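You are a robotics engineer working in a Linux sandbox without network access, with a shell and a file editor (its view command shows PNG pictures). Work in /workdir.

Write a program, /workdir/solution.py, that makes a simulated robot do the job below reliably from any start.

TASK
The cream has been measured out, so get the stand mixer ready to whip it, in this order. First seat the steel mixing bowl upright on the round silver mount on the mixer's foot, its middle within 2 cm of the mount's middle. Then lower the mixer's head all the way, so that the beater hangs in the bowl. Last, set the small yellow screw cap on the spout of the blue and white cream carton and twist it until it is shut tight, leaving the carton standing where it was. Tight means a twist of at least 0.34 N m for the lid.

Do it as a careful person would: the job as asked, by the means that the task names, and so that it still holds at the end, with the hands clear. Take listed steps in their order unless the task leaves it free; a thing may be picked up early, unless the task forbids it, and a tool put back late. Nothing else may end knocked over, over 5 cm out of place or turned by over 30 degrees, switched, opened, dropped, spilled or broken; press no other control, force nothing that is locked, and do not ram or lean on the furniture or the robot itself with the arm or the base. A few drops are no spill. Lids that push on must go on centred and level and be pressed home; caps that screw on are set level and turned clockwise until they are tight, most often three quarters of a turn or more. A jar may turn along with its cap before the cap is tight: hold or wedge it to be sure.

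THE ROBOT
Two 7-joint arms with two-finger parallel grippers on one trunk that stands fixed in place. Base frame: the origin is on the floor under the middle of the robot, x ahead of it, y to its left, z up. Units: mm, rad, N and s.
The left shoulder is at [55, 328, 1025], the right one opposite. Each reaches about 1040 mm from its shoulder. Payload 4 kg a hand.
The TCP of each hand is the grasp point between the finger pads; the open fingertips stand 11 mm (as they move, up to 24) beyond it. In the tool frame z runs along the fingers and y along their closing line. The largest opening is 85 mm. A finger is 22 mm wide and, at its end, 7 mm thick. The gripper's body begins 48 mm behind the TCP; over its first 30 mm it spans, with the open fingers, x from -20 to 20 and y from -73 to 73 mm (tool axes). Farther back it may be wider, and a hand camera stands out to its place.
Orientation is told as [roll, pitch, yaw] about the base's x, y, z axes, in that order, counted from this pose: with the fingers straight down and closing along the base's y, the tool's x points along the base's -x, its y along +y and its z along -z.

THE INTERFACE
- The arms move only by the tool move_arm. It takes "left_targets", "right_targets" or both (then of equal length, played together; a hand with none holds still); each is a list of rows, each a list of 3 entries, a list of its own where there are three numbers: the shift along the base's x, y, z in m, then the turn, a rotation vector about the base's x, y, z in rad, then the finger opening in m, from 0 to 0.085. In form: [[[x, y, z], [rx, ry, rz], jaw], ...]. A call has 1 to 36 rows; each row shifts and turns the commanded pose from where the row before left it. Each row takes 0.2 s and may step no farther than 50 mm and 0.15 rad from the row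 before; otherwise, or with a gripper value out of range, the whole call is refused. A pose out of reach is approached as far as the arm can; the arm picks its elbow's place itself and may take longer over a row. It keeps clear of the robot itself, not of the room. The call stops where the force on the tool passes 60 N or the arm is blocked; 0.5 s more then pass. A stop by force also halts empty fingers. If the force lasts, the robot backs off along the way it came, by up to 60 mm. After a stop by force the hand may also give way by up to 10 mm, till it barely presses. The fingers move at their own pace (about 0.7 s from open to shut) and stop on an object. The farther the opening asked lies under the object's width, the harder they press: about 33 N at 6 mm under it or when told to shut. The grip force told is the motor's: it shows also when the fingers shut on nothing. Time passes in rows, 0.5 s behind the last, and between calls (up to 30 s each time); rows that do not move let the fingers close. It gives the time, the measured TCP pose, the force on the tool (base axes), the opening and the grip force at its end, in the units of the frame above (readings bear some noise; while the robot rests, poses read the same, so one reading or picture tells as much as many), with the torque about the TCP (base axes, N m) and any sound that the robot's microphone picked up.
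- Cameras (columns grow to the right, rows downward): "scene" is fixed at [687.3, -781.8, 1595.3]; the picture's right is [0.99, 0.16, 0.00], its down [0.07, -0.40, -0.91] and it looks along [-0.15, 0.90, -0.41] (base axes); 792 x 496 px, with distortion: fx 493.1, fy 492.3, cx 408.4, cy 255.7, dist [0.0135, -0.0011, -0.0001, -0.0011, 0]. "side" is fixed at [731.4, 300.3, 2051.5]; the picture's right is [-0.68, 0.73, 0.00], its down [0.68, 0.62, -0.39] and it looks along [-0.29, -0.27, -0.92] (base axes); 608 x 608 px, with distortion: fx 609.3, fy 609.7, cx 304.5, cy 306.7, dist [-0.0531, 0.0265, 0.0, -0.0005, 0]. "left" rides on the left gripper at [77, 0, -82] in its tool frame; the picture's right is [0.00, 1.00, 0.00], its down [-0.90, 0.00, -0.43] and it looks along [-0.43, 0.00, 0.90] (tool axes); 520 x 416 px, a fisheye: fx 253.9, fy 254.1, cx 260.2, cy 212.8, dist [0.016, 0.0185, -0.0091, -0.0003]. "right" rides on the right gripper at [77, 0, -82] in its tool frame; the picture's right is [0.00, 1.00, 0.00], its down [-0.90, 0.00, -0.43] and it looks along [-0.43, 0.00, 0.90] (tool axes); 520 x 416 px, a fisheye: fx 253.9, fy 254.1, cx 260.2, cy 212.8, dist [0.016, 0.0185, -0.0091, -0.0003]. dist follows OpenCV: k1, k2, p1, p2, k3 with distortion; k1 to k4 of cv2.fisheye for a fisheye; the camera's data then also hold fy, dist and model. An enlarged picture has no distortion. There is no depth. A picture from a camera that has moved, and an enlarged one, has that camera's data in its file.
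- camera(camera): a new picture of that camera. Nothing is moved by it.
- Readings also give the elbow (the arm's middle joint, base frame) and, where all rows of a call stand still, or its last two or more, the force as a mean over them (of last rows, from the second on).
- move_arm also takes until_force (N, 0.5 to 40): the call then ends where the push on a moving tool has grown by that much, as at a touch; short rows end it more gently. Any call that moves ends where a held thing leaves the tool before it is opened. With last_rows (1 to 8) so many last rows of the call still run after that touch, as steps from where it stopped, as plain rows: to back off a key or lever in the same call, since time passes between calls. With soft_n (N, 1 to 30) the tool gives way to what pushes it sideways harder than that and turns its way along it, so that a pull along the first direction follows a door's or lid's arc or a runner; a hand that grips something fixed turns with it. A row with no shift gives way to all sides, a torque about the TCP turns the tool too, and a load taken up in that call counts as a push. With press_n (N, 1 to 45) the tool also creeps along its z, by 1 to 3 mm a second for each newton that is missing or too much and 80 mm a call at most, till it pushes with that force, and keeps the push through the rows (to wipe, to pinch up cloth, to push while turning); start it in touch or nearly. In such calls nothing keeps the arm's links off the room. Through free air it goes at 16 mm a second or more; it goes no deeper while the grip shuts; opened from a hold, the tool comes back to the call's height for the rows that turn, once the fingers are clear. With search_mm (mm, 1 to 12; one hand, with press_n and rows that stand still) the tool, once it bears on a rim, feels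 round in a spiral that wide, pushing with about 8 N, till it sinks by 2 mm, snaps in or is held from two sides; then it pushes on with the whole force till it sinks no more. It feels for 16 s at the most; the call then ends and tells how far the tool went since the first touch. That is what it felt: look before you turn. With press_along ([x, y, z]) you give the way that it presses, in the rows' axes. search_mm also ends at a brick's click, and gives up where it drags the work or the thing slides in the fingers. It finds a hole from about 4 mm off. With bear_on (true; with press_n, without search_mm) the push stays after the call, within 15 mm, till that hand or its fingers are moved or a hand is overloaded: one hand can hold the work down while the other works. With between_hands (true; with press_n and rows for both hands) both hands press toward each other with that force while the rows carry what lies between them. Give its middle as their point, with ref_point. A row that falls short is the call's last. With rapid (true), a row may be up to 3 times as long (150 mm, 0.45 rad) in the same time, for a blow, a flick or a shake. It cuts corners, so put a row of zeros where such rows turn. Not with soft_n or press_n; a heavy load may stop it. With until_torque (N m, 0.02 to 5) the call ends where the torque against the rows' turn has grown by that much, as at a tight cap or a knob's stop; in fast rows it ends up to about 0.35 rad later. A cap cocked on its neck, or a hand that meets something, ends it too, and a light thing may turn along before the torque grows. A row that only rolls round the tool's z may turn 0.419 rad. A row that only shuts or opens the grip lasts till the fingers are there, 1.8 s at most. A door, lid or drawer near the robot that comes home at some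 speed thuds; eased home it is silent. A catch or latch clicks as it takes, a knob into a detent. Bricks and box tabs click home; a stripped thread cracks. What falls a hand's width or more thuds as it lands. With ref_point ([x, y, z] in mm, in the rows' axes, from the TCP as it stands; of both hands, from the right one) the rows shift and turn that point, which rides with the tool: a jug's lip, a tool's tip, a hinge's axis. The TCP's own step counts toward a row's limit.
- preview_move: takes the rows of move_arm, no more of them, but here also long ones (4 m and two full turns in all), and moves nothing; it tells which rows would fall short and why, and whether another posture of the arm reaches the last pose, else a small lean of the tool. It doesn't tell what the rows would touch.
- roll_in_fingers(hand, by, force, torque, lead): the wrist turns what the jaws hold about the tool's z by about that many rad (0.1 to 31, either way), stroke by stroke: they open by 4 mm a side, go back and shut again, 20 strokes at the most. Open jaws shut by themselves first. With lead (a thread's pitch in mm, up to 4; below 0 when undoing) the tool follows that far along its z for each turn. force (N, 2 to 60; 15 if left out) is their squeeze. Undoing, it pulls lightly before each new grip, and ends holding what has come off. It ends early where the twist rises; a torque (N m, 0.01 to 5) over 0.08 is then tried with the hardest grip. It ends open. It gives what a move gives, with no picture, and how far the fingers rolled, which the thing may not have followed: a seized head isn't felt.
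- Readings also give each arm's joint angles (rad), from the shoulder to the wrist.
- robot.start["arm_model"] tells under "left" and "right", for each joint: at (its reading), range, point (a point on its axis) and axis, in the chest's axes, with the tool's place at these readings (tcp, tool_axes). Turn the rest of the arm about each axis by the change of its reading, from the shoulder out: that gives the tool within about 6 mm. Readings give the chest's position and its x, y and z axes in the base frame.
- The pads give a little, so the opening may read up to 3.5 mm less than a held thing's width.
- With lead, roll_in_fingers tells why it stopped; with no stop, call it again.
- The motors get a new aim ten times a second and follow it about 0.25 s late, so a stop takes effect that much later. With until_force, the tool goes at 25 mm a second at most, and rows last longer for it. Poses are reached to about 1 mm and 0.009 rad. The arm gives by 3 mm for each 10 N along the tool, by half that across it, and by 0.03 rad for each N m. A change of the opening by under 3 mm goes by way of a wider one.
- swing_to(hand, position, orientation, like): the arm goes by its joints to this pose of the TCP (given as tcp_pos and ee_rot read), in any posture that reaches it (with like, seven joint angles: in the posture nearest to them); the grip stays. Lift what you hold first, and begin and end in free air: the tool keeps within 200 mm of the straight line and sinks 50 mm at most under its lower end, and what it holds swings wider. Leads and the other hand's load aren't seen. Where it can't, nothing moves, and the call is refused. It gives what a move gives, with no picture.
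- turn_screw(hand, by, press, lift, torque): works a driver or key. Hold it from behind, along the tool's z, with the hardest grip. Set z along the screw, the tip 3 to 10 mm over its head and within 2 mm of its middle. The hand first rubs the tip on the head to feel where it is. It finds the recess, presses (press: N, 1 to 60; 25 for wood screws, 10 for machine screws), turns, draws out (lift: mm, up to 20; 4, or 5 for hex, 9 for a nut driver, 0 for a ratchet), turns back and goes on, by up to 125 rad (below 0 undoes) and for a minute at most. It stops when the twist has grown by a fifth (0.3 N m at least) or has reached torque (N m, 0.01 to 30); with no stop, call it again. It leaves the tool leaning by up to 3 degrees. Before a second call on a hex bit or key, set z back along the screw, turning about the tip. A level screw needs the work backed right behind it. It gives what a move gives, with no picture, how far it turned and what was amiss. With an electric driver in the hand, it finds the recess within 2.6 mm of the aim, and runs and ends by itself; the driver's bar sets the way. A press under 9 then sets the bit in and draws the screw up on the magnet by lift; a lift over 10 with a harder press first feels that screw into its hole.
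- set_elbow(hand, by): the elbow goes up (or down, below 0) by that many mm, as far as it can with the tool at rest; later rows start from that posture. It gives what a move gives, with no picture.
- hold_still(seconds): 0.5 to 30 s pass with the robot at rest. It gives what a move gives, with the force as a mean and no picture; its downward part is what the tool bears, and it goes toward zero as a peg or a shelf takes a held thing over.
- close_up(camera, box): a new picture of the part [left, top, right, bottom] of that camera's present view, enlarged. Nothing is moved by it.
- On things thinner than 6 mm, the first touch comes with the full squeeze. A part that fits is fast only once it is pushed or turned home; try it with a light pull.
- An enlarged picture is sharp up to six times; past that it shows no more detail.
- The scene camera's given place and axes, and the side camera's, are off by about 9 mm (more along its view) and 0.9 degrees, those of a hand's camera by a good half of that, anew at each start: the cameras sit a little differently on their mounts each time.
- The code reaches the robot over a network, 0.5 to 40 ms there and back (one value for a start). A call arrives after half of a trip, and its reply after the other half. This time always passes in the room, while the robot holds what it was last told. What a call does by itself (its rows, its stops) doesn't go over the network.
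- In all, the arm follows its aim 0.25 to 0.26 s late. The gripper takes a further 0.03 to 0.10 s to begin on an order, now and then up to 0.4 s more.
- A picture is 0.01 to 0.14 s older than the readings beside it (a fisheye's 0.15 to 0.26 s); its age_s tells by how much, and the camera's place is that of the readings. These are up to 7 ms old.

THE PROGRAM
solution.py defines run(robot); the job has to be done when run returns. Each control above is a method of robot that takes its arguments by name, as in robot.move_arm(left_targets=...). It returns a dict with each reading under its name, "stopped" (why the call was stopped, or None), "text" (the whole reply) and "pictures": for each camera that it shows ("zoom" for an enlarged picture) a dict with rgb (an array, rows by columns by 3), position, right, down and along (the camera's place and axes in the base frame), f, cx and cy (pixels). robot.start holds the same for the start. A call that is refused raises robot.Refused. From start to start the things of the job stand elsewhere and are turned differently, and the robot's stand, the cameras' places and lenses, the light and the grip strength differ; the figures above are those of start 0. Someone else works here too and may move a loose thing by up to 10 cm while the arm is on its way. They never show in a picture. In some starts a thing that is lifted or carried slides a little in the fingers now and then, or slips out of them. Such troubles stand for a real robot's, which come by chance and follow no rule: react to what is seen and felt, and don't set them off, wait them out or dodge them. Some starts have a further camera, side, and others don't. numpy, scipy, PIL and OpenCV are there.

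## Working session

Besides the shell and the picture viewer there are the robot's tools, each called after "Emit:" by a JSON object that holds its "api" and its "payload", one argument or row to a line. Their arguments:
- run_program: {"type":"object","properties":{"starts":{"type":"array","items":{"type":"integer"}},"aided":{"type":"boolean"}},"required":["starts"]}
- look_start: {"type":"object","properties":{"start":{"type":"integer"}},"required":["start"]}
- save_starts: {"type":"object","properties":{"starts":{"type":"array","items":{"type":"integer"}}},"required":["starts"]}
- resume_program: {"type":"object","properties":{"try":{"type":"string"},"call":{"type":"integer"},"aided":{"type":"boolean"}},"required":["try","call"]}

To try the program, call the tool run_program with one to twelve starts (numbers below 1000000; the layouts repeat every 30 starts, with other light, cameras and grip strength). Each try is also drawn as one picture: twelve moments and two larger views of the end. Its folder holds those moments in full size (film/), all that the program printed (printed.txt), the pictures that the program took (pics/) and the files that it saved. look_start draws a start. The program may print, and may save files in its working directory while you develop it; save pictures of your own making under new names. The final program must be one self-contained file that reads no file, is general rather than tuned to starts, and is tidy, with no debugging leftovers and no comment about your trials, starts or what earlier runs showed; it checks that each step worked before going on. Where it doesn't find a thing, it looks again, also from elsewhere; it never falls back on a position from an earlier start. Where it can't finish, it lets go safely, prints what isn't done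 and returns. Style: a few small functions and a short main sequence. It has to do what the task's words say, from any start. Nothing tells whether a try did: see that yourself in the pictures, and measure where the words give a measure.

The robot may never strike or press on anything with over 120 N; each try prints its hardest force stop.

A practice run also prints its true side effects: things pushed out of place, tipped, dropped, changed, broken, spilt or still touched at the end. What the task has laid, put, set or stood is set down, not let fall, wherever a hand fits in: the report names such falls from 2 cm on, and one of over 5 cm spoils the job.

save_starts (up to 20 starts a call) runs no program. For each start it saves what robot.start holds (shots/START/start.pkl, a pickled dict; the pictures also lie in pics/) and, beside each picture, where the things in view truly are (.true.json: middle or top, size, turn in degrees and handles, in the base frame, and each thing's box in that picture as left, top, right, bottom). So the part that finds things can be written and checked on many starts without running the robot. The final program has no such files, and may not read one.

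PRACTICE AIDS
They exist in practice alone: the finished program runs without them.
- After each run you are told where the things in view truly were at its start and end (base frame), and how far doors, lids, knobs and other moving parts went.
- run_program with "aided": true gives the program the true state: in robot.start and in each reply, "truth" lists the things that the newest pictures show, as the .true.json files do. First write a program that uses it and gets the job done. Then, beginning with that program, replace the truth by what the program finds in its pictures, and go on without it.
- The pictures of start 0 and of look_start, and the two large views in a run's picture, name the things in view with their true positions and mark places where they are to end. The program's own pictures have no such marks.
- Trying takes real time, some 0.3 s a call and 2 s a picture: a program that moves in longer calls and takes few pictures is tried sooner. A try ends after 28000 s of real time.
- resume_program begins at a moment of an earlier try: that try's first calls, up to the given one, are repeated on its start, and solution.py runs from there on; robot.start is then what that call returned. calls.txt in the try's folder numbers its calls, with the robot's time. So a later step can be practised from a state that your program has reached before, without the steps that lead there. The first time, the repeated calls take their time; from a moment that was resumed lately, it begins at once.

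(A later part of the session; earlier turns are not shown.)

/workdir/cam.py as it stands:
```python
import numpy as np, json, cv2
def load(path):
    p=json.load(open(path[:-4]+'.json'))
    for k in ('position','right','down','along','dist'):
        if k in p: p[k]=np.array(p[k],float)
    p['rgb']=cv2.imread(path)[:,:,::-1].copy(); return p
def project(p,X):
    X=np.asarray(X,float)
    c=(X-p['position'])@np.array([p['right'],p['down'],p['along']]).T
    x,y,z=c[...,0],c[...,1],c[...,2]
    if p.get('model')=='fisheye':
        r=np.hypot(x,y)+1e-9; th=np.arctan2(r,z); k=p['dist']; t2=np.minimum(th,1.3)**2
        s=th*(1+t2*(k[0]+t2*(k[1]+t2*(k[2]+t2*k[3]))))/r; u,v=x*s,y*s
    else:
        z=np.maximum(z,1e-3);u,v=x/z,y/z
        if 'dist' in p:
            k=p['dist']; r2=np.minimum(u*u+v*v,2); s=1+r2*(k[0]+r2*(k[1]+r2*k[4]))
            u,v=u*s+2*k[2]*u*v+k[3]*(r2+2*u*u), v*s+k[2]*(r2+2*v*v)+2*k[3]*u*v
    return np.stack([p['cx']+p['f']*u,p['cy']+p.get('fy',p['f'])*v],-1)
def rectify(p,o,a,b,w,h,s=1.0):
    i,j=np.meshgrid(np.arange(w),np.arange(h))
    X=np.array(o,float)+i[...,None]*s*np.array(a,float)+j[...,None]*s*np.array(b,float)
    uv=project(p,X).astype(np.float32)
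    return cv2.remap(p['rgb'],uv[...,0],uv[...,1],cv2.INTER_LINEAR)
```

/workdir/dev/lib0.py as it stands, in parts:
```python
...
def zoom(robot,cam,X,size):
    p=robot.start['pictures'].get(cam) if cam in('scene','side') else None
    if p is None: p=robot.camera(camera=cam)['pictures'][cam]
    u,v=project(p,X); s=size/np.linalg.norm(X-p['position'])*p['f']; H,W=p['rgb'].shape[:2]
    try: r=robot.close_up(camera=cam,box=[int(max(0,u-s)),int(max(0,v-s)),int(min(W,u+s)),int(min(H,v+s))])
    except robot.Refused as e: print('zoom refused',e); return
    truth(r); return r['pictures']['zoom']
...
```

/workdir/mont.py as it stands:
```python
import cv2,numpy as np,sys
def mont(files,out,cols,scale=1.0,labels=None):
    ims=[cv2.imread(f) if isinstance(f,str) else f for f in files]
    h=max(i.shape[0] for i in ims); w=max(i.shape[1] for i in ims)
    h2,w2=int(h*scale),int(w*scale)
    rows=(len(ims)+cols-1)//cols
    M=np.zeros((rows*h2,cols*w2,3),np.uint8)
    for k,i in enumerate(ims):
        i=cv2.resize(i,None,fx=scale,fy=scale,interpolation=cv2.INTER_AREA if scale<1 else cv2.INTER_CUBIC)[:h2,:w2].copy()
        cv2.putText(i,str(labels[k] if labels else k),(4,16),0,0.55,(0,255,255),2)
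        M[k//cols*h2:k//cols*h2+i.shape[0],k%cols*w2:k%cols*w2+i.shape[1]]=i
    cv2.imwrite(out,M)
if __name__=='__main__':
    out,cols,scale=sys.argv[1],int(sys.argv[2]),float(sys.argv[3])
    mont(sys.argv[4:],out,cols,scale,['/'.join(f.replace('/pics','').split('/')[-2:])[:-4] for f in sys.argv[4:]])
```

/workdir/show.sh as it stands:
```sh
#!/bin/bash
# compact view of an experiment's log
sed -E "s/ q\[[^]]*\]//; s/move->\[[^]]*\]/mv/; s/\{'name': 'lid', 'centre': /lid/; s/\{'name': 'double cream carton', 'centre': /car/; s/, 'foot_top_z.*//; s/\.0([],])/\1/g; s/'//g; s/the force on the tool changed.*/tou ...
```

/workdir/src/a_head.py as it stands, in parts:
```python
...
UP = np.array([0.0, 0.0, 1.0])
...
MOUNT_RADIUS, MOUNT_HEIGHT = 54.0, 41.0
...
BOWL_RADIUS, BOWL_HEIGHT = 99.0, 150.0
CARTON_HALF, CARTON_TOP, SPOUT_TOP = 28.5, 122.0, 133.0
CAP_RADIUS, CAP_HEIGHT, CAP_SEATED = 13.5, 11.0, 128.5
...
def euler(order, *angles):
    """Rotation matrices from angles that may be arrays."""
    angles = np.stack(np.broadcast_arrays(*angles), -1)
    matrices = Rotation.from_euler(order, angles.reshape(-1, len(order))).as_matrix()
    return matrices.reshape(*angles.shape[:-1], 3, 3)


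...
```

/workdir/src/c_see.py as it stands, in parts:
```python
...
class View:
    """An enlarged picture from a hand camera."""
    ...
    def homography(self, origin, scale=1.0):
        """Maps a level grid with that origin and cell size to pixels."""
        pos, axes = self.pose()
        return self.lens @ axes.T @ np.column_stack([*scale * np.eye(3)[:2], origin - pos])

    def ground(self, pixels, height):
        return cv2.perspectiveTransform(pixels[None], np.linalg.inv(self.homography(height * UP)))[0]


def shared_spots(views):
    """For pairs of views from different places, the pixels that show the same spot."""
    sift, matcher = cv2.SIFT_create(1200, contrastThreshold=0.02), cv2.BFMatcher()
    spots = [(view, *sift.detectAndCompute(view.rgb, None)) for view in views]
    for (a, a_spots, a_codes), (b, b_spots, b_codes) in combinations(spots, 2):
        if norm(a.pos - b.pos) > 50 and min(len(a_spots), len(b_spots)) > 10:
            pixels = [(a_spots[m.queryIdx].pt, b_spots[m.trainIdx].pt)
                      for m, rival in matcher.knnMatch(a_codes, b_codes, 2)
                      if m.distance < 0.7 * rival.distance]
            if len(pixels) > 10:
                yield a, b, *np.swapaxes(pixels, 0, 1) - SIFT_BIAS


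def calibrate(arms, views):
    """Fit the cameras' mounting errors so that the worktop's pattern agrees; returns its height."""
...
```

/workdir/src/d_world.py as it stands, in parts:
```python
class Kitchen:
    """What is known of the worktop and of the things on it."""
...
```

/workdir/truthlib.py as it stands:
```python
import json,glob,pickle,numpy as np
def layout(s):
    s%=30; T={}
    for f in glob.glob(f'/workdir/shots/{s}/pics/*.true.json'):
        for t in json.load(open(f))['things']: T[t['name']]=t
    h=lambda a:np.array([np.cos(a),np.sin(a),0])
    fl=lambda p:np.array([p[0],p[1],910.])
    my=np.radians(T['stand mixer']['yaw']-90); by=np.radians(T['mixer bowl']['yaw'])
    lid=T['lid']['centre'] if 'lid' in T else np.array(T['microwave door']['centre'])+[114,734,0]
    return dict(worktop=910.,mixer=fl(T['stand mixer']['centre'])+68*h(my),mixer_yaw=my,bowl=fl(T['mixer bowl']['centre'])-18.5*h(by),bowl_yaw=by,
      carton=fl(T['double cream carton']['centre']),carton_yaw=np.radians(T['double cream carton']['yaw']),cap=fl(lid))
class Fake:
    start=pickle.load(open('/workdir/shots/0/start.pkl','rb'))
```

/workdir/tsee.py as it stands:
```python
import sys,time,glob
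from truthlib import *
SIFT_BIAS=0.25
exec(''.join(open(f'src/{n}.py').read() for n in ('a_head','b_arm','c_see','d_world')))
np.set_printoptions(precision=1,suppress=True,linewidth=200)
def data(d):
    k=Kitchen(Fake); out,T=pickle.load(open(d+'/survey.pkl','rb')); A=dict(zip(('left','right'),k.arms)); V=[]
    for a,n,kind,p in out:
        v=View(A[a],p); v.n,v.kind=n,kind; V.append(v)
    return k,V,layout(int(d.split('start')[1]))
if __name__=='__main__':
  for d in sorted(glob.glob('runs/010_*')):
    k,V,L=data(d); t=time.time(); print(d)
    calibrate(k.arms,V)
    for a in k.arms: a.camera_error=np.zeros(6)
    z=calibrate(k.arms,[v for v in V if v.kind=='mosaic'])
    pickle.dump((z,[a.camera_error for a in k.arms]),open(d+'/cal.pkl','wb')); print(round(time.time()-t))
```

```bash
cd /workdir && cat > t1.py <<'EOF'
from tsee import *
np.set_printoptions(precision=2)
for d in ('runs/010_start46','runs/010_start88'):
    k,V,L=data(d)
    sift, matcher = cv2.SIFT_create(3000, contrastThreshold=0.02), cv2.BFMatcher()
    S=[sift.detectAndCompute(v.rgb,None) for v in V]
    for i,j in combinations(range(len(V)),2):
        a,b=V[i],V[j]
        if a.arm is b.arm and a.n==b.n:
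            px=[(S[i][0][m.queryIdx].pt,S[j][0][m.trainIdx].pt) for m,r in matcher.knnMatch(S[i][1],S[j][1],2) if m.distance<.6*r.distance]
            if len(px)<30: continue
            p,q=np.swapaxes(px,0,1)-.25
            ra=np.c_[p,np.ones(len(p))]@np.linalg.inv(a.lens).T; rb=np.c_[q,np.ones(len(p))]@np.linalg.inv(b.lens).T
            e=(ra/norm(ra,axis=1)[:,None]-rb/norm(rb,axis=1)[:,None])*1000
            print(a.arm.name,a.n,i,j,b.kind[:6],a.lens[0,0],b.lens[0,0],len(p),'med mrad',np.median(e,0),'mad',np.median(abs(e-np.median(e,0)),0),'dpos',a.pos-b.pos,'daxes',Rotation.from_matrix(a.axes.T@b.axes).as_rotvec()*1000)
EOF
python t1.py
```

```text
left 0 0 1 mosaic 404.3 606.6 52 med mrad [-0.25 -0.22 -0.12] mad [0.12 0.13 0.04] dpos [0. 0. 0.] daxes [-0.    0.   -0.05]
left 0 1 2 mosaic 606.6 405.6 54 med mrad [ 0.15  0.16 -0.08] mad [0.1  0.17 0.03] dpos [ 0.  -0.1  0. ] daxes [-0.01  0.05 -0.  ]
right 0 4 5 mosaic 606.6 405.6 70 med mrad [ 0.28  0.2  -0.09] mad [0.17 0.18 0.05] dpos [0.1 0.  0. ] daxes [-0.   -0.    0.05]
left 1 6 7 mosaic 404.3 606.6 62 med mrad [-0.25 -0.25 -0.13] mad [0.1  0.13 0.04] dpos [0. 0. 0.] daxes [ 0. -0.  0.]
left 1 7 8 mosaic 606.6 405.6 45 med mrad [ 2.02 -0.98 -0.87] mad [0.09 0.14 0.06] dpos [-0.1 -0.1  0. ] daxes [ 0.03  0.08 -0.02]
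right 1 9 10 mosaic 404.3 606.6 50 med mrad [-0.5  -1.52 -0.46] mad [0.08 0.09 0.09] dpos [ 0.   0.  -0.3] daxes [0.27 0.14 0.12]
left 2 13 14 mosaic 606.6 405.6 78 med mrad [ 0.21  0.17 -0.07] mad [0.09 0.07 0.06] dpos [-0.1  0.   0. ] daxes [-0.06 -0.09  0.01]
left 2 13 15 lid 606.6 1765.0 303 med mrad [ 0.25 -0.13 -0.  ] mad [0.11 0.12 0.03] dpos [-0.1  0.   0. ] daxes [-0.17 -0.14 -0.08]
left 2 13 16 double 606.6 1774.0 189 med mrad [ 0.18 -0.16  0.01] mad [0.12 0.1  0.03] dpos [-0.1  0.   0. ] daxes [-0.22 -0.14 -0.08]
left 2 14 17 mixer  405.6 498.3 623 med mrad [ 0.67  0.13 -0.52] mad [0.15 0.13 0.1 ] dpos [0.  0.  0.1] daxes [-0.18 -0.06 -0.11]
left 2 15 16 double 1765.0 1774.0 746 med mrad [-0.06 -0.09 -0.02] mad [0.05 0.05 0.01] dpos [0. 0. 0.] daxes [-0.05 -0.   -0.  ]
right 2 18 19 mosaic 404.3 606.6 149 med mrad [-0.25 -0.23 -0.13] mad [0.11 0.11 0.05] dpos [0. 0. 0.] daxes [-0.    0.   -0.05]
right 2 18 21 lid 404.3 1457.6 202 med mrad [-0.54 -0.4  -0.36] mad [0.15 0.16 0.07] dpos [-0.1 -0.1  0. ] daxes [-0.    0.   -0.05]
right 2 18 22 double 404.3 1239.9 160 med mrad [-0.49 -0.36 -0.34] mad [0.16 0.23 0.08] dpos [-0.1 -0.1  0. ] daxes [-0.    0.   -0.05]
right 2 19 20 mosaic 606.6 405.6 53 med mrad [ 0.14  0.09 -0.03] mad [0.14 0.11 0.05] dpos [-0.1 -0.1  0. ] daxes [ 0.  0. -0.]
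right 2 19 21 lid 606.6 1457.6 232 med mrad [-0.43 -0.24 -0.22] mad [0.11 0.1  0.04] dpos [-0.1 -0.1  0. ] daxes [ 0.  0. -0.]
right 2 19 23 mixer  606.6 585.0 304 med mrad [-0.11 -0.    0.01] mad [0.09 0.08 0.01] dpos [-0.1  0.   0. ] daxes [-0.01  0.03 -0.05]
right 2 20 23 mixer  405.6 585.0 193 med mrad [-0.17 -0.24  0.12] mad [0.11 0.16 0.07] dpos [0.  0.1 0. ] daxes [-0.01  0.03 -0.05]
right 2 21 22 double 1457.6 1239.9 660 med mrad [-0.05  0.04 -0.01] mad [0.04 0.04 0.02] dpos [0. 0. 0.] daxes [ 0.  0. -0.]
left 0 0 1 mosaic 404.3 606.6 52 med mrad [-0.22 -0.26 -0.09] mad [0.13 0.13 0.05] dpos [0.  0.1 0. ] daxes [-0. -0. -0.]
left 0 1 2 mosaic 606.6 405.6 172 med mrad [ 0.21  0.2  -0.03] mad [0.11 0.12 0.07] dpos [0. 0. 0.] daxes [-0. -0. -0.]
right 0 4 5 mosaic 606.6 405.6 77 med mrad [ 0.16  0.24 -0.05] mad [0.19 0.21 0.07] dpos [0. 0. 0.] daxes [-0. -0. -0.]
left 1 6 7 mosaic 404.3 606.6 68 med mrad [-0.29 -0.22 -0.11] mad [0.08 0.15 0.04] dpos [0.  0.1 0. ] daxes [ 0.08  0.08 -0.02]
left 1 7 8 mosaic 606.6 405.6 30 med mrad [-0.02  0.72  0.09] mad [0.11 0.11 0.06] dpos [0. 0. 0.] daxes [ 0.07 -0.   -0.  ]
right 1 9 10 mosaic 404.3 606.6 45 med mrad [-0.28 -0.24 -0.14] mad [0.14 0.23 0.06] dpos [0. 0. 0.] daxes [-0. -0.  0.]
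right 1 10 11 mosaic 606.6 405.6 52 med mrad [ 0.48  0.29 -0.15] mad [0.31 0.19 0.15] dpos [0. 0. 0.] daxes [ 0.14 -0.12  0.06]
left 2 12 13 mosaic 404.3 606.6 64 med mrad [-0.21 -0.25 -0.14] mad [0.11 0.13 0.05] dpos [0. 0. 0.] daxes [-0. -0. -0.]
left 2 13 14 mosaic 606.6 405.6 83 med mrad [ 0.18  0.2  -0.04] mad [0.11 0.1  0.07] dpos [0. 0. 0.] daxes [-0.    0.    0.05]
left 2 13 15 lid 606.6 1738.4 345 med mrad [-0.25 -0.24 -0.09] mad [0.1  0.11 0.03] dpos [0.  0.1 0. ] daxes [-0.   -0.05  0.06]
left 2 13 16 double 606.6 1732.6 205 med mrad [-0.19 -0.37 -0.03] mad [0.11 0.11 0.03] dpos [0.  0.1 0. ] daxes [-0.01 -0.1   0.06]
left 2 13 17 mixer  606.6 532.5 56 med mrad [ 0.48  0.11 -0.19] mad [0.08 0.07 0.03] dpos [-0.1  0.1  0. ] daxes [-0.01 -0.1   0.06]
left 2 14 17 mixer  405.6 532.5 697 med mrad [ 0.22 -0.11 -0.18] mad [0.11 0.12 0.07] dpos [-0.1  0.1  0. ] daxes [-0.01 -0.1   0.01]
left 2 15 16 double 1738.4 1732.6 31 med mrad [0.02 0.05 0.01] mad [0.03 0.03 0.  ] dpos [0. 0. 0.] daxes [-0.01 -0.05 -0.  ]
right 2 18 19 mosaic 404.3 606.6 62 med mrad [-0.22 -0.23 -0.1 ] mad [0.1  0.11 0.06] dpos [-0.2  0.1  0. ] daxes [0.12 0.02 0.15]
right 2 18 21 lid 404.3 1376.4 154 med mrad [-0.26 -0.32 -0.21] mad [0.11 0.12 0.06] dpos [-0.4  0.4  0. ] daxes [-0.    0.18  0.49]
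right 2 18 22 double 404.3 1153.1 170 med mrad [-0.14 -0.09 -0.12] mad [0.1  0.13 0.08] dpos [-0.4  0.5  0. ] daxes [-0.02  0.19  0.59]
right 2 19 21 lid 606.6 1376.4 57 med mrad [-0.1  -0.19 -0.08] mad [0.13 0.12 0.06] dpos [-0.2  0.3  0. ] daxes [-0.12  0.15  0.34]
right 2 19 23 mixer  606.6 620.4 503 med mrad [0.97 0.83 0.03] mad [0.11 0.12 0.09] dpos [-0.3  0.4  0. ] daxes [-0.18  0.12  0.46]
right 2 20 23 mixer  405.6 620.4 109 med mrad [ 0.97  0.58 -0.59] mad [0.12 0.16 0.09] dpos [-0.3  0.3  0. ] daxes [-0.17  0.05  0.37]
right 2 21 22 double 1376.4 1153.1 400 med mrad [-0.    0.22  0.04] mad [0.03 0.05 0.02] dpos [0.  0.1 0. ] daxes [-0.01  0.01  0.1 ]
```

```bash
cd /workdir && sed -i 's/ - SIFT_BIAS//' src/c_see.py && cat > t2.py <<'EOF'
from tsee import *
for d in sorted(glob.glob('runs/010_*')):
    k,V,L=data(d); print(d)
    z=calibrate(k.arms,V)
    pairs=[]
    for a,b,p,q in shared_spots(V):
        ok=norm(a.ground(p,z)-b.ground(q,z),axis=1)<5
        if ok.sum()>15: pairs.append((a,b,p[ok][:60],q[ok][:60]))
    for v in V: v.l0=v.lens.copy(); v.a0=v.axes.copy()
    for mode in ('f','fc','pose'):
        def res(x):
            k.arms[0].camera_error,k.arms[1].camera_error=x[1:7],x[7:13]
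            for v in V:
                i=v.arm.side<0; v.lens=v.l0.copy(); v.axes=v.a0
                if mode[0]=='f': v.lens[0,0]*=1+x[13+i]/1000; v.lens[1,1]*=1+x[13+i]/1000
                if mode=='fc': v.lens[:2,2]+=x[15+2*i:17+2*i]*v.l0[0,0]/254
                if mode=='pose': j=13+3*(2*v.n+i); v.axes=v.a0@euler('xyz',*x[j:j+3]/1000)
            return np.r_[np.concatenate([a.ground(p,x[0])-b.ground(q,x[0]) for a,b,p,q in pairs]).ravel(),x[1:13]/4,x[13:]/(1 if mode=='pose' else 4)]
        n={'f':2,'fc':6,'pose':18}[mode]
        r=least_squares(res,np.r_[z,np.zeros(12+n)],loss='soft_l1',f_scale=.5)
        print('  ',mode,round(1.48*np.median(abs(r.fun)),2),r.x)
EOF
python t2.py
```

```text
runs/010_start13
8259 0.72 [909.4   1.6   6.6  -1.9  -2.1   0.8   2.9  -2.7   3.   -1.3  -3.6   0.1   4. ]
   f 0.65 [910.4   0.5   3.9   7.7  -3.8   1.3   2.8  -3.3   4.7 -13.9  -1.6   0.6   3.8 -17.2  17.3]
   fc 0.67 [908.9   0.6   3.    8.2  -3.5   1.2   2.8  -1.1   5.8 -13.7  -1.5   0.7   4.  -15.5  19.4  -0.1  -0.8   0.9   0.1]
   pose 0.28 [912.8  -0.8   1.2  -7.   -1.9   0.7   2.3  -1.8  -2.8  -6.6  -3.    0.7   3.2   0.    0.1   0.1   0.7  -1.4  -0.2  -2.6  -3.5   0.3  -1.4   2.1   0.    0.8   0.7  -0.3   0.    0.    0.2]
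runs/010_start24
7963 0.77 [911.2  -1.1  -2.3  -9.    4.    4.8  -3.8  -3.8   1.8  -0.    2.3  -2.7  -4.4]
   f 0.54 [914.3  -2.4  -3.3 -11.2   3.6   5.   -4.2  -4.9   1.8  -8.4   3.1  -2.8  -4.9  -1.    9. ]
   fc 0.53 [912.8  -6.3  -3.  -13.4   4.6   4.7  -4.5  -8.4   0.2  -3.4   2.6  -2.9  -5.2   4.9   3.6  -1.4  -0.8  -1.1  -0.6]
   pose 0.29 [908.   -0.3  -2.6  -5.6   3.8   4.9  -2.9  -2.9   2.4   3.5   2.   -2.5  -3.8   0.8   0.3   0.3   0.3  -0.4   0.   -0.4  -0.5  -0.2  -4.8   0.3  -4.   -0.1   0.2  -0.1   0.3   0.    0.8]
runs/010_start3
4710 0.7 [907.7   1.1   8.7   0.5  -0.1  -2.6  -0.5  -5.6  11.5   7.9   5.2   1.2  -0.3]
   f 0.68 [907.6   2.4  11.3  -4.5   0.3  -2.8  -0.5  -5.9  13.5  10.3   5.3   1.1  -0.3   8.9  -1.9]
   fc 0.69 [908.1  11.9   8.8  -1.3  -0.3  -2.6   0.2   5.7  23.    2.2   4.1   0.5   0.2   4.2  12.1   3.4  -0.8   4.2   4. ]
   pose 0.36 [900.5  -0.7   2.6   6.4  -0.7  -2.3  -1.1  -2.8   4.9  13.    4.1   1.3  -0.6   0.9   1.    1.1   2.3  -0.3  -0.1  -7.1  -8.5  -1.1  -2.    1.6   0.7   0.   -0.   -0.    0.1  -0.2  -0.5]
runs/010_start31
6715 0.54 [907.1   0.7   7.2  12.9   1.3   4.    0.9  -4.1   0.5  14.7  -2.1  -1.8  -1.7]
   f 0.64 [910.2   2.4  10.2   0.7   4.3   3.3   1.4  -3.1   0.3  11.4  -1.7  -2.   -1.6  15.5   0.7]
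   fc 0.59 [912.2   5.7  10.1  -6.9   5.8   3.    1.8  -6.5   1.3  12.   -1.5  -2.3  -1.7  25.2  -1.6   1.2  -0.5  -1.4   0.6]
   pose 0.39 [914.8   1.3   1.2   5.3   2.2   3.5   1.6  -2.   -3.8   6.2  -1.   -1.2  -0.8  -0.1   1.5   1.1  -0.   -0.4   0.1  -0.2  -1.1  -5.5  -1.    2.    0.    0.4   0.    0.1   0.9  -0.2  -0.1]
runs/010_start41
10685 0.41 [908.8   0.2  -0.4   5.6   0.5   0.6   3.8  -1.1   0.6  10.3  -0.2  -0.4  -3.3]
   f 0.35 [909.2   0.3  -0.1   5.3   0.7   0.7   3.8  -1.    0.6   8.9  -0.2  -0.5  -3.3   0.1   1.9]
   fc 0.35 [908.9   1.6  -1.4   5.3   1.3   0.7   3.9  -1.7   0.7   9.8  -0.2  -0.5  -3.3   0.8   1.    0.5  -0.8  -0.3  -0. ]
   pose 0.24 [911.7  -1.   -4.3   1.3   0.3   0.5   3.8   0.5  -3.6   5.6  -0.7  -0.3  -3.2   0.5   0.1   0.8   0.6  -0.   -0.6  -1.   -1.4  -1.1  -0.6   0.7   0.2   0.1   0.6   0.1  -0.   -0.7   0.1]
runs/010_start46
8467 1.08 [910.6  -5.2   9.4  10.7  -1.4  -2.4  -2.2  -2.5   6.8  12.1  -4.5  -0.5  -0.5]
   f 0.67 [911.9  -3.7  12.2   7.4  -0.8  -2.9  -2.4  -2.9  10.   10.8  -3.4  -0.7  -0.5   3.7   2. ]
   fc 0.6 [912.5   4.2   9.9  13.9  -1.7  -2.4  -1.8   5.8  15.    1.9  -3.4  -0.6   0.   -6.4  16.2   3.1  -0.5   3.4   1.8]
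   pose 0.3 [907.7  -4.6   5.7  12.5  -1.6  -2.1  -0.7   0.7   4.9  12.9  -4.9   0.1   1.1   1.3   0.3   0.5   0.4   0.1  -0.3  -4.   -6.1  -1.3  -2.8   0.2  -0.1  -0.    0.2   0.1   0.1  -0.3   0.6]
runs/010_start52
8224 0.7 [909.   -3.5   2.7  -8.2  -4.6   4.    0.3   2.3   1.5   4.3  -2.6  -6.4   1.4]
   f 0.59 [908.4  -4.2   2.7  -2.4  -5.5   4.8   0.3   1.2   3.8  -5.1  -1.6  -6.2   1.3  -6.   17.4]
   fc 0.49 [907.4  -8.7   5.3  -5.3  -5.7   4.5  -0.1  -1.8   0.1  -0.7  -0.9  -6.1   1.   -0.9  11.5  -1.8   0.9  -1.1  -1.9]
   pose 0.29 [910.8  -4.8  -0.5 -11.7  -4.3   3.9   0.8   3.5  -1.2   1.5  -2.1  -6.2   1.7   0.4   0.1  -0.3   0.1  -0.4  -0.3  -0.9  -0.8   0.6  -2.2   2.5   0.2   0.1   0.6  -0.1   0.5  -0.2   0.1]
runs/010_start88
7914 0.74 [902.6   2.7   3.4  18.5   3.7  -3.6  -3.1  -2.2   7.8   7.4  -0.2   1.6   0. ]
   f 0.74 [898.2   3.2   4.9  23.3   3.3  -3.5  -3.3  -1.2   2.8  34.5  -6.1   1.1   0.3  -0.3 -36.6]
   fc 0.72 [895.6   2.4   3.5  24.    4.4  -3.7  -3.3  -2.8   0.7  34.3  -4.5   1.3   0.3   2.5 -32.4  -0.4  -1.5  -0.5  -1.9]
   pose 0.31 [913.8   1.1  -5.1   4.7   2.9  -3.   -2.    3.9  -2.9  -7.7  -4.2   1.    1.4  -0.5  -0.    0.5  -0.2   1.6  -1.6   1.   -1.3  -0.1  -0.6   0.    1.2  -0.    0.8  -0.4   1.6  -2.3   0.1]
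```

```bash
cd /workdir && cat > t3.py <<'EOF'
from tsee import *
import cam
for d in sorted(glob.glob('runs/009_*')):
    k=Kitchen(Fake); V=[]
    for f in sorted(glob.glob(d+'/pics/*zoom.png')):
        p=cam.load(f); V.append(View(k.arms[int(p['position'][1]<0)],p))
    calibrate(k.arms,V)
EOF
python t3.py
```

```text
4976 0.4 [910.7  -0.2   2.3   5.5   0.   -3.6  -1.1  -6.8  -0.9  -4.8  -1.8  -3.6   1.1]
22884 0.33 [909.3   0.9  -1.4   2.   -2.    4.7   5.9  -2.   -1.7   5.   -3.6   3.1  -2.4]
```

```bash
cd /workdir && cat >> src/c_see.py <<'EOF'
def brightness(logs):
    return logs.mean(-1)


def blueness(logs):
    return (logs[..., 2] - logs[..., 0]).clip(0.3, 1)


def yellowness(logs):
    return (logs[..., 1] - logs[..., 2]).clip(0.45, 1.2)


def smoothness(logs):
    grain = abs(logs - cv2.GaussianBlur(logs, None, 2)).mean(-1)
    return -cv2.GaussianBlur(grain.clip(0, 0.06), None, 2) * 20


def ring(radius):
    """A circle as complex points. Outlines run anticlockwise round the side with more of a tone."""
    return radius * np.exp(2j * pi * np.linspace(0, 1, 360))


def line(*corners):
    return np.linspace(corners[:-1], corners[1:], 120, axis=1).ravel()


# For each thing: the height of its outline, the tone that shows it, the outline, and a cell size.
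LOOKS = {
    "bowl": (BOWL_HEIGHT, brightness, [ring(BOWL_RADIUS + 1.5)], 2),
    "handle": (136, brightness, [line(104 - 7j, 138 - 7j, 138 + 7j, 104 + 7j)], 2),
    "mixer": (MOUNT_HEIGHT, brightness, [ring(MOUNT_RADIUS)], 2),
    "foot": (25, smoothness, [line(-230 - 120j, 105 - 120j, 105 + 120j, -230 + 120j)], 4),
    "carton": (CARTON_TOP, blueness, [CARTON_HALF * line(1 + 1j, -1 + 1j, -1 - 1j, 1 - 1j, 1 + 1j),
                                      ring(16.5)[::-1]], 2),
    "cap": (CAP_HEIGHT, yellowness, [ring(CAP_RADIUS)], 2)}


def edge_map(views, tone, origin, cell, count):
    """Where, and which way, the tone rises on a level grid, from views taken at one place."""
    total, seen = np.zeros((count, count, 2), np.float32), 1e-6
    for view in views:
        image = tone(np.log(view.rgb + np.float32(20)))
        image = cv2.GaussianBlur(image, None, 0.6 * cell * view.lens[0, 0] / (view.pos - origin)[2])
        grid = cv2.warpPerspective(image, view.homography(origin, cell), (count, count),
                                   flags=cv2.INTER_LINEAR | cv2.WARP_INVERSE_MAP, borderValue=np.nan)
        rise = np.dstack([cv2.Sobel(grid, -1, 1, 0), cv2.Sobel(grid, -1, 0, 1)])
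        rise /= np.hypot(norm(rise, axis=2, keepdims=True), 0.6)
        total, seen = total + np.nan_to_num(rise), seen + np.isfinite(rise)
    return np.float32(total / seen)


def stencil(outline, yaw, half):
    """Inward normals of the turned outline on a grid, with a total length of one."""
    grid = np.zeros((2 * half + 1, 2 * half + 1), np.complex64)
    for part in outline:
        part = part * np.exp(1j * yaw)
        cells = np.round((part[1:] + part[:-1]) / 2) + half * (1 + 1j)
        np.add.at(grid, (cells.imag.astype(int), cells.real.astype(int)), 1j * np.diff(part))
    return np.dstack([grid.real, grid.imag]) / abs(grid).sum()


def match_maps(name, views, centre, reach, yaws, cell):
    height, tone, outline, _ = LOOKS[name]
    outline, cells = [part / cell for part in outline], int(reach / cell)
    half = int(abs(np.concatenate(outline)).max()) + 2
    origin = centre + height * UP - (cells + half) * cell * (1 - UP)
    edges = edge_map(views, tone, origin, cell, 2 * (cells + half) + 1)
    return np.array([cv2.matchTemplate(edges, stencil(outline, yaw, half), cv2.TM_CCORR) for yaw in yaws])


EOF
cat > t4.py <<'EOF'
from tsee import *
np.set_printoptions(precision=2)
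def caldata(d):
    k,V,L=data(d); z,E=pickle.load(open(d+'/cal.pkl','rb'))
    for a,e in zip(k.arms,E): a.camera_error=e
    G=[[v for v in V if v.kind=='mosaic' and v.n==n and v.arm is a] for a in k.arms for n in range(3)]
    return k,V,L,z,G
if __name__=='__main__':
 for name,yaws in (('bowl',[0]),('mixer',[0]),('carton',radians(range(0,90,10))),('cap',[0])):
  for d in sorted(glob.glob('runs/010_*')):
    k,V,L,z,G=caldata(d); c=np.array([550,0,z]); t=time.time()
    M=np.array([match_maps(name,g,c,750,yaws,2).max(0) for g in G])
    X,Y=np.meshgrid(*2*[np.arange(-375,376)*2]); near=np.hypot(X+c[0]-L[name][0],Y+c[1]-L[name][1])
    S=np.sort(M,0); m2=S[-2:].mean(0)
    print(name,d[-2:],'true',M[:,near<8].max(1),'false',M[:,near>30].max(1),'top2 %.2f %.2f'%(m2[near<8].max(),m2[near>30].max()),'%.1fs'%(time.time()-t))
EOF
python t4.py
```

```text
bowl 13 true [0.36 0.88 0.88 0.88 0.44 0.61] false [0.3  0.27 0.3  0.23 0.29 0.26] top2 0.88 0.22 0.8s
bowl 24 true [0.   0.82 0.88 0.94 0.24 0.85] false [0.3  0.28 0.28 0.28 0.31 0.27] top2 0.91 0.22 0.8s
bowl t3 true [0.16 0.62 0.75 0.77 0.19 0.34] false [0.3  0.32 0.28 0.32 0.31 0.27] top2 0.76 0.25 0.8s
bowl 31 true [0.93 0.81 0.92 0.53 0.92 0.91] false [0.3  0.27 0.29 0.29 0.27 0.25] top2 0.92 0.20 0.8s
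bowl 41 true [0.   0.81 0.86 0.77 0.09 0.54] false [0.28 0.25 0.28 0.3  0.31 0.31] top2 0.82 0.25 0.8s
bowl 46 true [0.   0.61 0.74 0.79 0.21 0.52] false [0.3  0.31 0.31 0.24 0.27 0.29] top2 0.75 0.24 0.8s
bowl 52 true [0.   0.7  0.75 0.91 0.21 0.63] false [0.32 0.28 0.28 0.24 0.31 0.34] top2 0.83 0.22 0.9s
bowl 88 true [0.11 0.9  0.91 0.87 0.37 0.51] false [0.31 0.37 0.28 0.25 0.28 0.35] top2 0.90 0.23 0.8s
mixer 13 true [0.65 0.6  0.55 0.66 0.7  0.62] false [0.38 0.38 0.39 0.49 0.4  0.54] top2 0.68 0.36 0.8s
mixer 24 true [0.84 0.82 0.72 0.95 0.89 0.8 ] false [0.37 0.43 0.45 0.48 0.38 0.46] top2 0.88 0.36 0.7s
mixer t3 true [0.33 0.4  0.42 0.32 0.39 0.42] false [0.37 0.38 0.42 0.49 0.39 0.45] top2 0.41 0.38 0.7s
mixer 31 true [0.81 0.   0.54 0.   0.84 0.87] false [0.41 0.4  0.41 0.35 0.47 0.48] top2 0.86 0.44 0.7s
mixer 41 true [0.94 0.82 0.71 0.96 0.72 0.69] false [0.41 0.39 0.43 0.38 0.4  0.38] top2 0.92 0.33 0.8s
mixer 46 true [0.92 0.92 0.95 0.56 0.94 0.95] false [0.4  0.34 0.35 0.48 0.4  0.36] top2 0.95 0.33 0.8s
mixer 52 true [0.86 0.82 0.74 0.96 0.93 0.89] false [0.39 0.39 0.4  0.43 0.39 0.38] top2 0.93 0.36 0.8s
mixer 88 true [0.66 0.84 0.87 0.73 0.86 0.8 ] false [0.38 0.39 0.41 0.46 0.36 0.44] top2 0.86 0.36 0.8s
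carton 13 true [0.36 0.28 0.52 0.   0.66 0.65] false [0.17 0.17 0.19 0.33 0.24 0.22] top2 0.65 0.23 2.5s
carton 24 true [0.46 0.47 0.53 0.17 0.47 0.46] false [0.19 0.19 0.21 0.23 0.19 0.18] top2 0.50 0.20 2.6s
carton t3 true [0.73 0.09 0.73 0.2  0.63 0.68] false [0.21 0.06 0.21 0.19 0.21 0.21] top2 0.71 0.21 2.6s
carton 31 true [0.   0.   0.   0.   0.41 0.  ] false [0.   0.   0.12 0.   0.31 0.  ] top2 0.21 0.16 2.6s
carton 41 true [0.65 0.41 0.38 0.54 0.58 0.44] false [0.21 0.18 0.16 0.23 0.2  0.18] top2 0.61 0.21 2.5s
carton 46 true [0.61 0.75 0.7  0.16 0.62 0.56] false [0.18 0.2  0.2  0.21 0.22 0.2 ] top2 0.72 0.21 2.6s
carton 52 true [0.48 0.57 0.66 0.26 0.63 0.52] false [0.19 0.17 0.19 0.17 0.22 0.2 ] top2 0.60 0.21 2.5s
carton 88 true [0.72 0.   0.65 0.   0.62 0.61] false [0.27 0.   0.21 0.16 0.2  0.19] top2 0.69 0.23 2.5s
cap 13 true [0.02 0.01 0.02 0.38 0.04 0.05] false [0.23 0.2  0.21 0.3  0.26 0.24] top2 0.20 0.26 0.7s
cap 24 true [0.61 0.83 0.78 0.8  0.86 0.78] false [0.15 0.07 0.08 0.06 0.01 0.07] top2 0.83 0.11 0.6s
cap t3 true [0.05 0.01 0.02 0.36 0.03 0.01] false [0.2  0.19 0.21 0.29 0.28 0.25] top2 0.18 0.27 0.6s
cap 31 true [0.89 0.   0.   0.   0.6  0.52] false [0.   0.   0.   0.   0.2  0.19] top2 0.65 0.19 0.6s
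cap 41 true [0.28 0.   0.   0.54 0.65 0.58] false [0.   0.   0.   0.18 0.09 0.07] top2 0.62 0.12 0.6s
cap 46 true [0.83 0.85 0.74 0.59 0.82 0.76] false [0.11 0.03 0.08 0.17 0.08 0.09] top2 0.79 0.10 0.6s
cap 52 true [0.77 0.76 0.74 0.57 0.83 0.75] false [0.08 0.05 0.07 0.23 0.07 0.12] top2 0.79 0.13 0.6s
cap 88 true [0.78 0.8  0.79 0.63 0.83 0.7 ] false [0.   0.   0.   0.15 0.   0.09] top2 0.77 0.11 0.6s
```

```bash
cd /workdir && cat > t5.py <<'EOF'
from t4 import *
from mont import mont
ims=[]
for s,(g,i),(g2,i2) in ((3,(2,1),(3,0)),(13,(2,1),(3,0)),(31,(0,0),(4,0))):
    k,V,L,z,G=caldata(f'runs/010_start{s}'); ims+=[G[g][i].rgb[...,::-1],G[g2][i2].rgb[...,::-1]]
mont(ims[::2]+ims[1::2],'my/a.png',3,.8)
EOF
python t5.py
```

```text
(no output)
```

View /workdir/my/a.png

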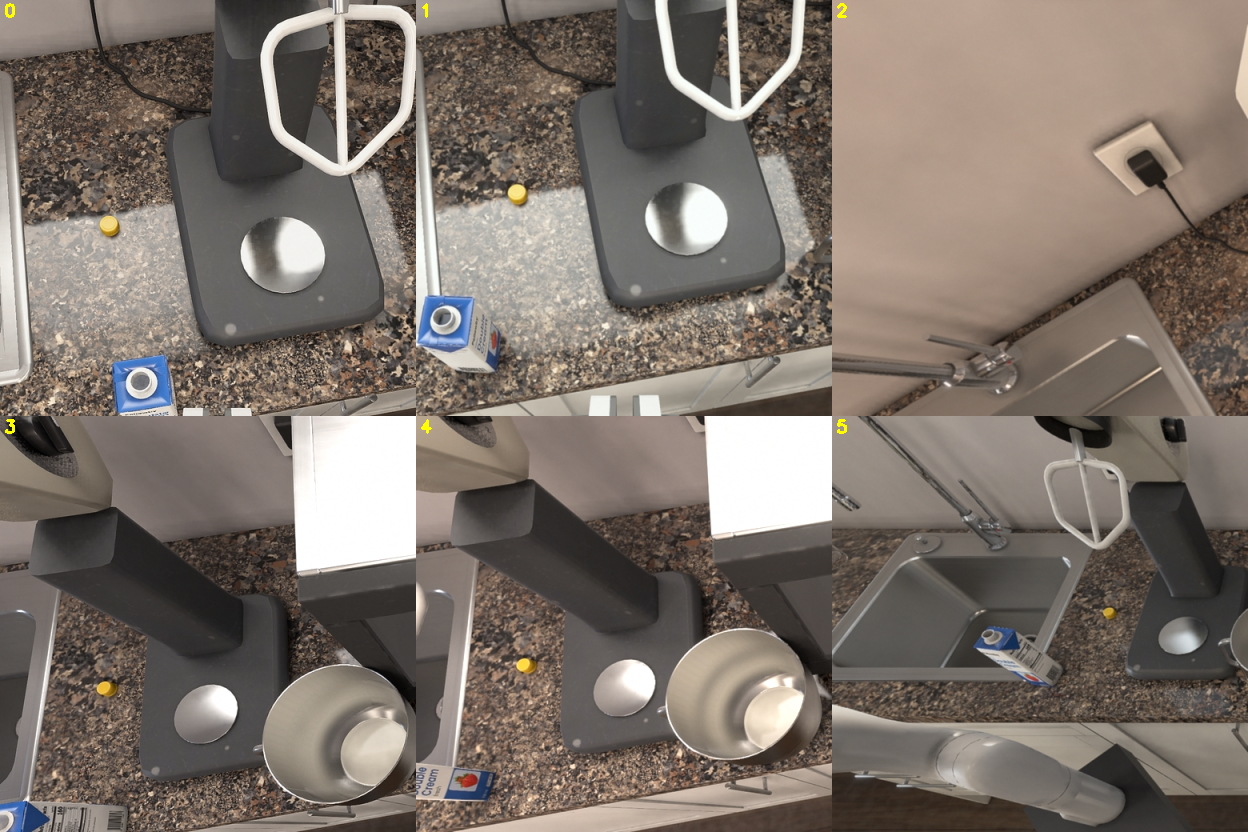

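```bash
cd /workdir && cat dev/e3.py; ./show.sh runs/006_start0/printed.txt | cut -c1-260 | tail -32
```

```text
def C(robot):
    truth(robot.camera(camera='left'))
    for n in ('lid','double cream carton'):
        t=T[n]; print('   ',{k:v for k,v in t.items() if k not in('box','size')})
def run(robot):
    L,R=Arm(robot,'left'),Arm(robot,'right')
    cap=np.array(T['lid']['centre']); ct=T['double cream carton']; car=np.array(ct['centre'])
    for a in (L,R):
        a.move(a.pos+[-80,0,30])
        a.swing([330,330*a.side,1200],frame([.3,0,-1],[1,0,0]))
    V=frame(-UP,[1,0,0])
    L.move([380,200,1150],V,jaw=27)
    R.move([380,-250,1200],frame([0,1,0],UP),still=2)
    zoom(robot,'right',L.pos+UP*110,150)
    L.move([380,200,1150],turn(UP,-np.pi/2)@V,still=2)
    zoom(robot,'right',L.pos+UP*110,150)
    R.move([330,-330,1200],frame([.3,0,-1],[1,0,0]))
    L.move(cap+UP*200,V,jaw=45)
    L.move(cap+UP*60,V,still=2)
    zoom(robot,'left',cap,50)
    L.move(cap+UP*10,V,step=3,until_force=4)
    L.move(L.pos+UP*4,V,still=1)
    L.grip(0)
    zoom(robot,'left',cap,50); C(robot)
    L.move(L.pos+UP*160,V,still=2); C(robot)
    off=L.pos-T['lid']['centre']
    top=np.array([car[0],car[1],1043+5.5])
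    L.move(top+off+UP*15,V,still=2)
    zoom(robot,'left',top,50);zoom(robot,'scene',top,60); C(robot)
    L.move(top+off-UP*15,V,step=2,until_force=3)
    zoom(robot,'left',top,50);zoom(robot,'scene',top,60); C(robot)
    L.grip(0,5,press_n=5); C(robot)
    for k in range(3):
        for i in range(5):
            L.read(robot.move_arm(left_targets=[[[0,0,0],[0,0,-.1],0]]*4+[[[0,0,0],[0,0,0],0]]*3,press_n=5),'twist'); C(robot)
        zoom(robot,'scene',top,60)
        L.grip(40); L.move(L.pos,V); L.grip(0); C(robot)
#15 37.1 left mv pos[719.2 240.5 971.1] rot[-0.002, 0.002, 3.141] F[-0.3 0.4 -1.6] T[-0.04, -0.01, -0.04] open 45.1 grip 0.2 
#18 41.0 left mv pos[718.5 240. 931.7] rot[0, -0.005, -3.141] F[-0.6 -0.2 1.6] T[0, 0.01, 0.01] open 45.1 grip 0.0 ["stopped in row 16 (left hand): touch
#19 42.0 left mv pos[718.3 239.5 935.5] rot[-0.002, 0.002, 3.142] F[ 0.7 0.9 -0.3] T[-0.02, 0.01, -0.03] open 45.1 grip 0.1 
#20 43.5 left grip pos[718.2 239.7 935.3] rot[0.005, 0.004, 3.142] F[ 0.4 -0.6 0.9] T[0, -0.03, -0.01] open 27.0 grip 33.1 lid[720, 240, 916], yaw: 90, tilt: 0 car[599, 285, 976], yaw: 67, tilt: 0
#24 44.9 left mv pos[ 718.8 239.9 1028.6] rot[0, 0, -3.141] F[ 0.6 -0.3 -0.6] T[-0.02, 0, 0] open 27.0 grip 32.4 [left hand out of reach, approached as far as the arm can: row 4 (row 4: joint 4 at its end (1 is at the shoulder); short by 14.0 mm and 0.0 rad)] 
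#26 47.3 left mv pos[ 596.8 286.1 1082.5] rot[0, -0.001, 3.142] F[-0.1 0.2 0.5] T[0.02, 0.03, 0.03] open 27.0 grip 32.7 lid[599, 286, 1063], yaw: 90, tilt: 0 car[599, 285, 976], yaw: 67, tilt: 0
#31 49.8 left mv pos[ 596. 284.6 1068. ] rot[0, 0, 3.142] F[-0.6 -0.4 0.6] T[-0.01, 0.01, 0.01] open 27.0 grip 32.8 ["stopped in row 10 (left hand): touch lid[598, 285, 1049], yaw: 90, tilt: 0 car[599, 285, 976], yaw: 67, tilt: 0
#36 51.3 left grip pos[ 596.1 284.5 1067.9] rot[0, 0.005, -3.142] F[-0.5 -0.1 4.9] T[-0.04, -0.08, -0.01] open 27.0 grip 33.1 lid[598, 285, 1048], yaw: 90, tilt: 0 car[599, 285, 976], yaw: 67, tilt: 0
#38 53.2 left twist pos[ 596.9 284.5 1063.7] rot[0, 0.005, 2.731] F[ 1. -0.4 4.8] T[-0.17, 0.08, 0.04] open 27.0 grip 32.7 lid[598, 284, 1044], yaw: 67, tilt: 0 car[599, 284, 977], yaw: 56, tilt: 0
#40 55.2 left twist pos[ 597.1 285. 1063.5] rot[0.002, 0.003, 2.34] F[ 1.7 -0.3 4.4] T[-0.11, -0.02, 0.03] open 27.0 grip 32.7 lid[598, 284, 1044], yaw: 44, tilt: 0 car[599, 284, 977], yaw: 56, tilt: 0
#42 57.1 left twist pos[ 596.7 284.8 1063.4] rot[-0.002, 0.005, 1.941] F[1.5 0.8 5.3] T[-0.04, -0.06, 0.01] open 27.0 grip 33.1 lid[597, 283, 1044], yaw: 21, tilt: 0 car[598, 283, 977], yaw: 54, tilt: 1
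#44 59.0 left twist pos[ 596.8 284.6 1063.2] rot[-0.005, 0.004, 1.539] F[1.4 0. 5.2] T[-0.02, -0.03, 0.01] open 27.0 grip 32.6 lid[597, 283, 1043], yaw: -2, tilt: 1 car[598, 283, 977], yaw: 53, tilt: 1
#46 60.9 left twist pos[ 596.8 284. 1062.8] rot[-0.007, 0.002, 1.135] F[ 0.6 -1.6 4.1] T[-0.16, -0.12, 0.01] open 27.0 grip 33.3 lid[596, 282, 1043], yaw: -25, tilt: 1 car[597, 282, 977], yaw: 49, tilt: 1
#49 62.7 left grip pos[ 596.5 284.3 1062.9] rot[-0.01, 0.004, 1.134] F[ 0.8 -0.1 -1.1] T[0.01, 0.02, -0.03] open 39.9 grip 0.1 
#50 66.6 left mv pos[ 595.8 284.6 1060.2] rot[0.011, -0.005, -3.134] F[-0.4 -0.6 0.3] T[0.02, -0.04, 0] open 39.9 grip 0.0 
#51 67.9 left grip pos[ 596.4 284.8 1059.6] rot[0.012, -0.003, -3.134] F[ 0.7 -0.5 0. ] T[-0.01, -0.01, -0.01] open 26.5 grip 32.8 lid[597, 285, 1044], yaw: -25, tilt: 1 car[597, 283, 977], yaw: 49, tilt: 1
#53 69.8 left twist pos[ 595.8 284.2 1059. ] rot[0.005, 0, 2.751] F[-0.5 -1.5 3.6] T[0.03, 0.02, 0.02] open 26.5 grip 32.5 lid[597, 284, 1043], yaw: -48, tilt: 1 car[597, 283, 977], yaw: 46, tilt: 1
#55 71.7 left twist pos[ 596.5 284.6 1058.7] rot[0.007, -0.004, 2.348] F[-0.5 -0.8 5.7] T[-0.01, -0.08, -0.01] open 26.5 grip 33.1 lid[597, 284, 1043], yaw: -71, tilt: 1 car[596, 283, 977], yaw: 44, tilt: 1
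#57 73.7 left twist pos[ 596.8 285. 1058.4] rot[0.003, -0.002, 1.95] F[-0.1 0.1 5.1] T[-0.01, -0.09, 0.04] open 26.5 grip 32.7 lid[597, 284, 1043], yaw: -94, tilt: 1 car[596, 283, 977], yaw: 42, tilt: 1
#59 75.6 left twist pos[ 596.7 284.6 1058.3] rot[0, -0.004, 1.547] F[0.9 0.3 4.4] T[0.01, -0.1, 0] open 26.5 grip 32.6 lid[597, 283, 1042], yaw: -117, tilt: 1 car[596, 284, 977], yaw: 41, tilt: 0
#61 77.5 left twist pos[ 596.7 284.6 1057.9] rot[-0.002, -0.005, 1.148] F[0.8 0.3 5.7] T[-0.14, -0.14, 0] open 26.5 grip 33.0 lid[596, 284, 1042], yaw: -140, tilt: 0 car[596, 284, 977], yaw: 41, tilt: 0
#64 79.3 left grip pos[ 596.7 284.7 1058. ] rot[-0.004, -0.004, 1.148] F[0.2 0.7 0.2] T[-0.02, 0.02, 0.03] open 39.9 grip 0.0 
#65 83.2 left mv pos[ 596.2 285.4 1053.8] rot[0.014, 0.004, 3.142] F[0.5 0.1 0.5] T[-0.01, -0.02, -0.04] open 39.9 grip 0.2 
#66 84.5 left grip pos[ 596. 285. 1055.1] rot[0.012, 0.003, 3.142] F[ 0.6 -0.6 1.9] T[0.07, -0.03, 0.02] open 27.3 grip 33.1 lid[595, 285, 1042], yaw: -140, tilt: 1 car[595, 284, 977], yaw: 41, tilt: 1
#68 86.4 left twist pos[ 596. 287. 1054.9] rot[0.006, 0.005, 2.746] F[-1.4 2.1 5.4] T[0.28, -0.03, 0.04] open 27.3 grip 32.4 lid[595, 287, 1042], yaw: -162, tilt: 0 car[595, 287, 977], yaw: 18, tilt: 0
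#70 88.3 left twist pos[ 596. 286.5 1054.8] rot[0.003, 0.003, 2.342] F[1.6 0.9 5.6] T[0.16, -0.18, -0.02] open 27.3 grip 33.1 lid[595, 287, 1042], yaw: 175, tilt: 0 car[595, 287, 976], yaw: -5, tilt: 0
#72 90.3 left twist pos[ 597. 285.5 1054.9] rot[0.004, 0.002, 1.946] F[2.2 0.4 3.4] T[0.04, -0.17, 0.03] open 27.3 grip 32.8 lid[596, 287, 1042], yaw: 152, tilt: 0 car[596, 287, 976], yaw: -27, tilt: 0
#74 92.2 left twist pos[ 596.7 285.6 1054.9] rot[0.004, 0.002, 1.544] F[1.4 0.5 4.5] T[0.05, -0.16, 0.02] open 27.3 grip 32.4 lid[597, 287, 1042], yaw: 129, tilt: 0 car[597, 287, 976], yaw: -50, tilt: 0
#76 94.1 left twist pos[ 596.6 285. 1055. ] rot[0.007, 0, 1.141] F[ 1.4 -0.4 4.6] T[-0.1, -0.29, 0.02] open 27.3 grip 32.7 lid[597, 286, 1042], yaw: 106, tilt: 0 car[597, 286, 977], yaw: -73, tilt: 0
#79 96.3 left grip pos[ 596.6 285. 1054.9] rot[0.005, 0, 1.14] F[0.4 0.4 0.1] T[0.01, -0.01, 0.01] open 40.3 grip 0.0 
#80 100.2 left mv pos[ 596.6 284.6 1052.9] rot[0.005, 0.002, -3.135] F[0. 0.6 0.1] T[0.03, 0.01, 0] open 40.3 grip 0.3 
#81 101.5 left grip pos[ 597.1 285.9 1055.1] rot[0.003, 0.005, -3.135] F[0.3 0.7 4.4] T[0.03, 0.02, 0.02] open 26.6 grip 32.9 lid[597, 286, 1042], yaw: 106, tilt: 0 car[597, 286, 977], yaw: -73, tilt: 0
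```

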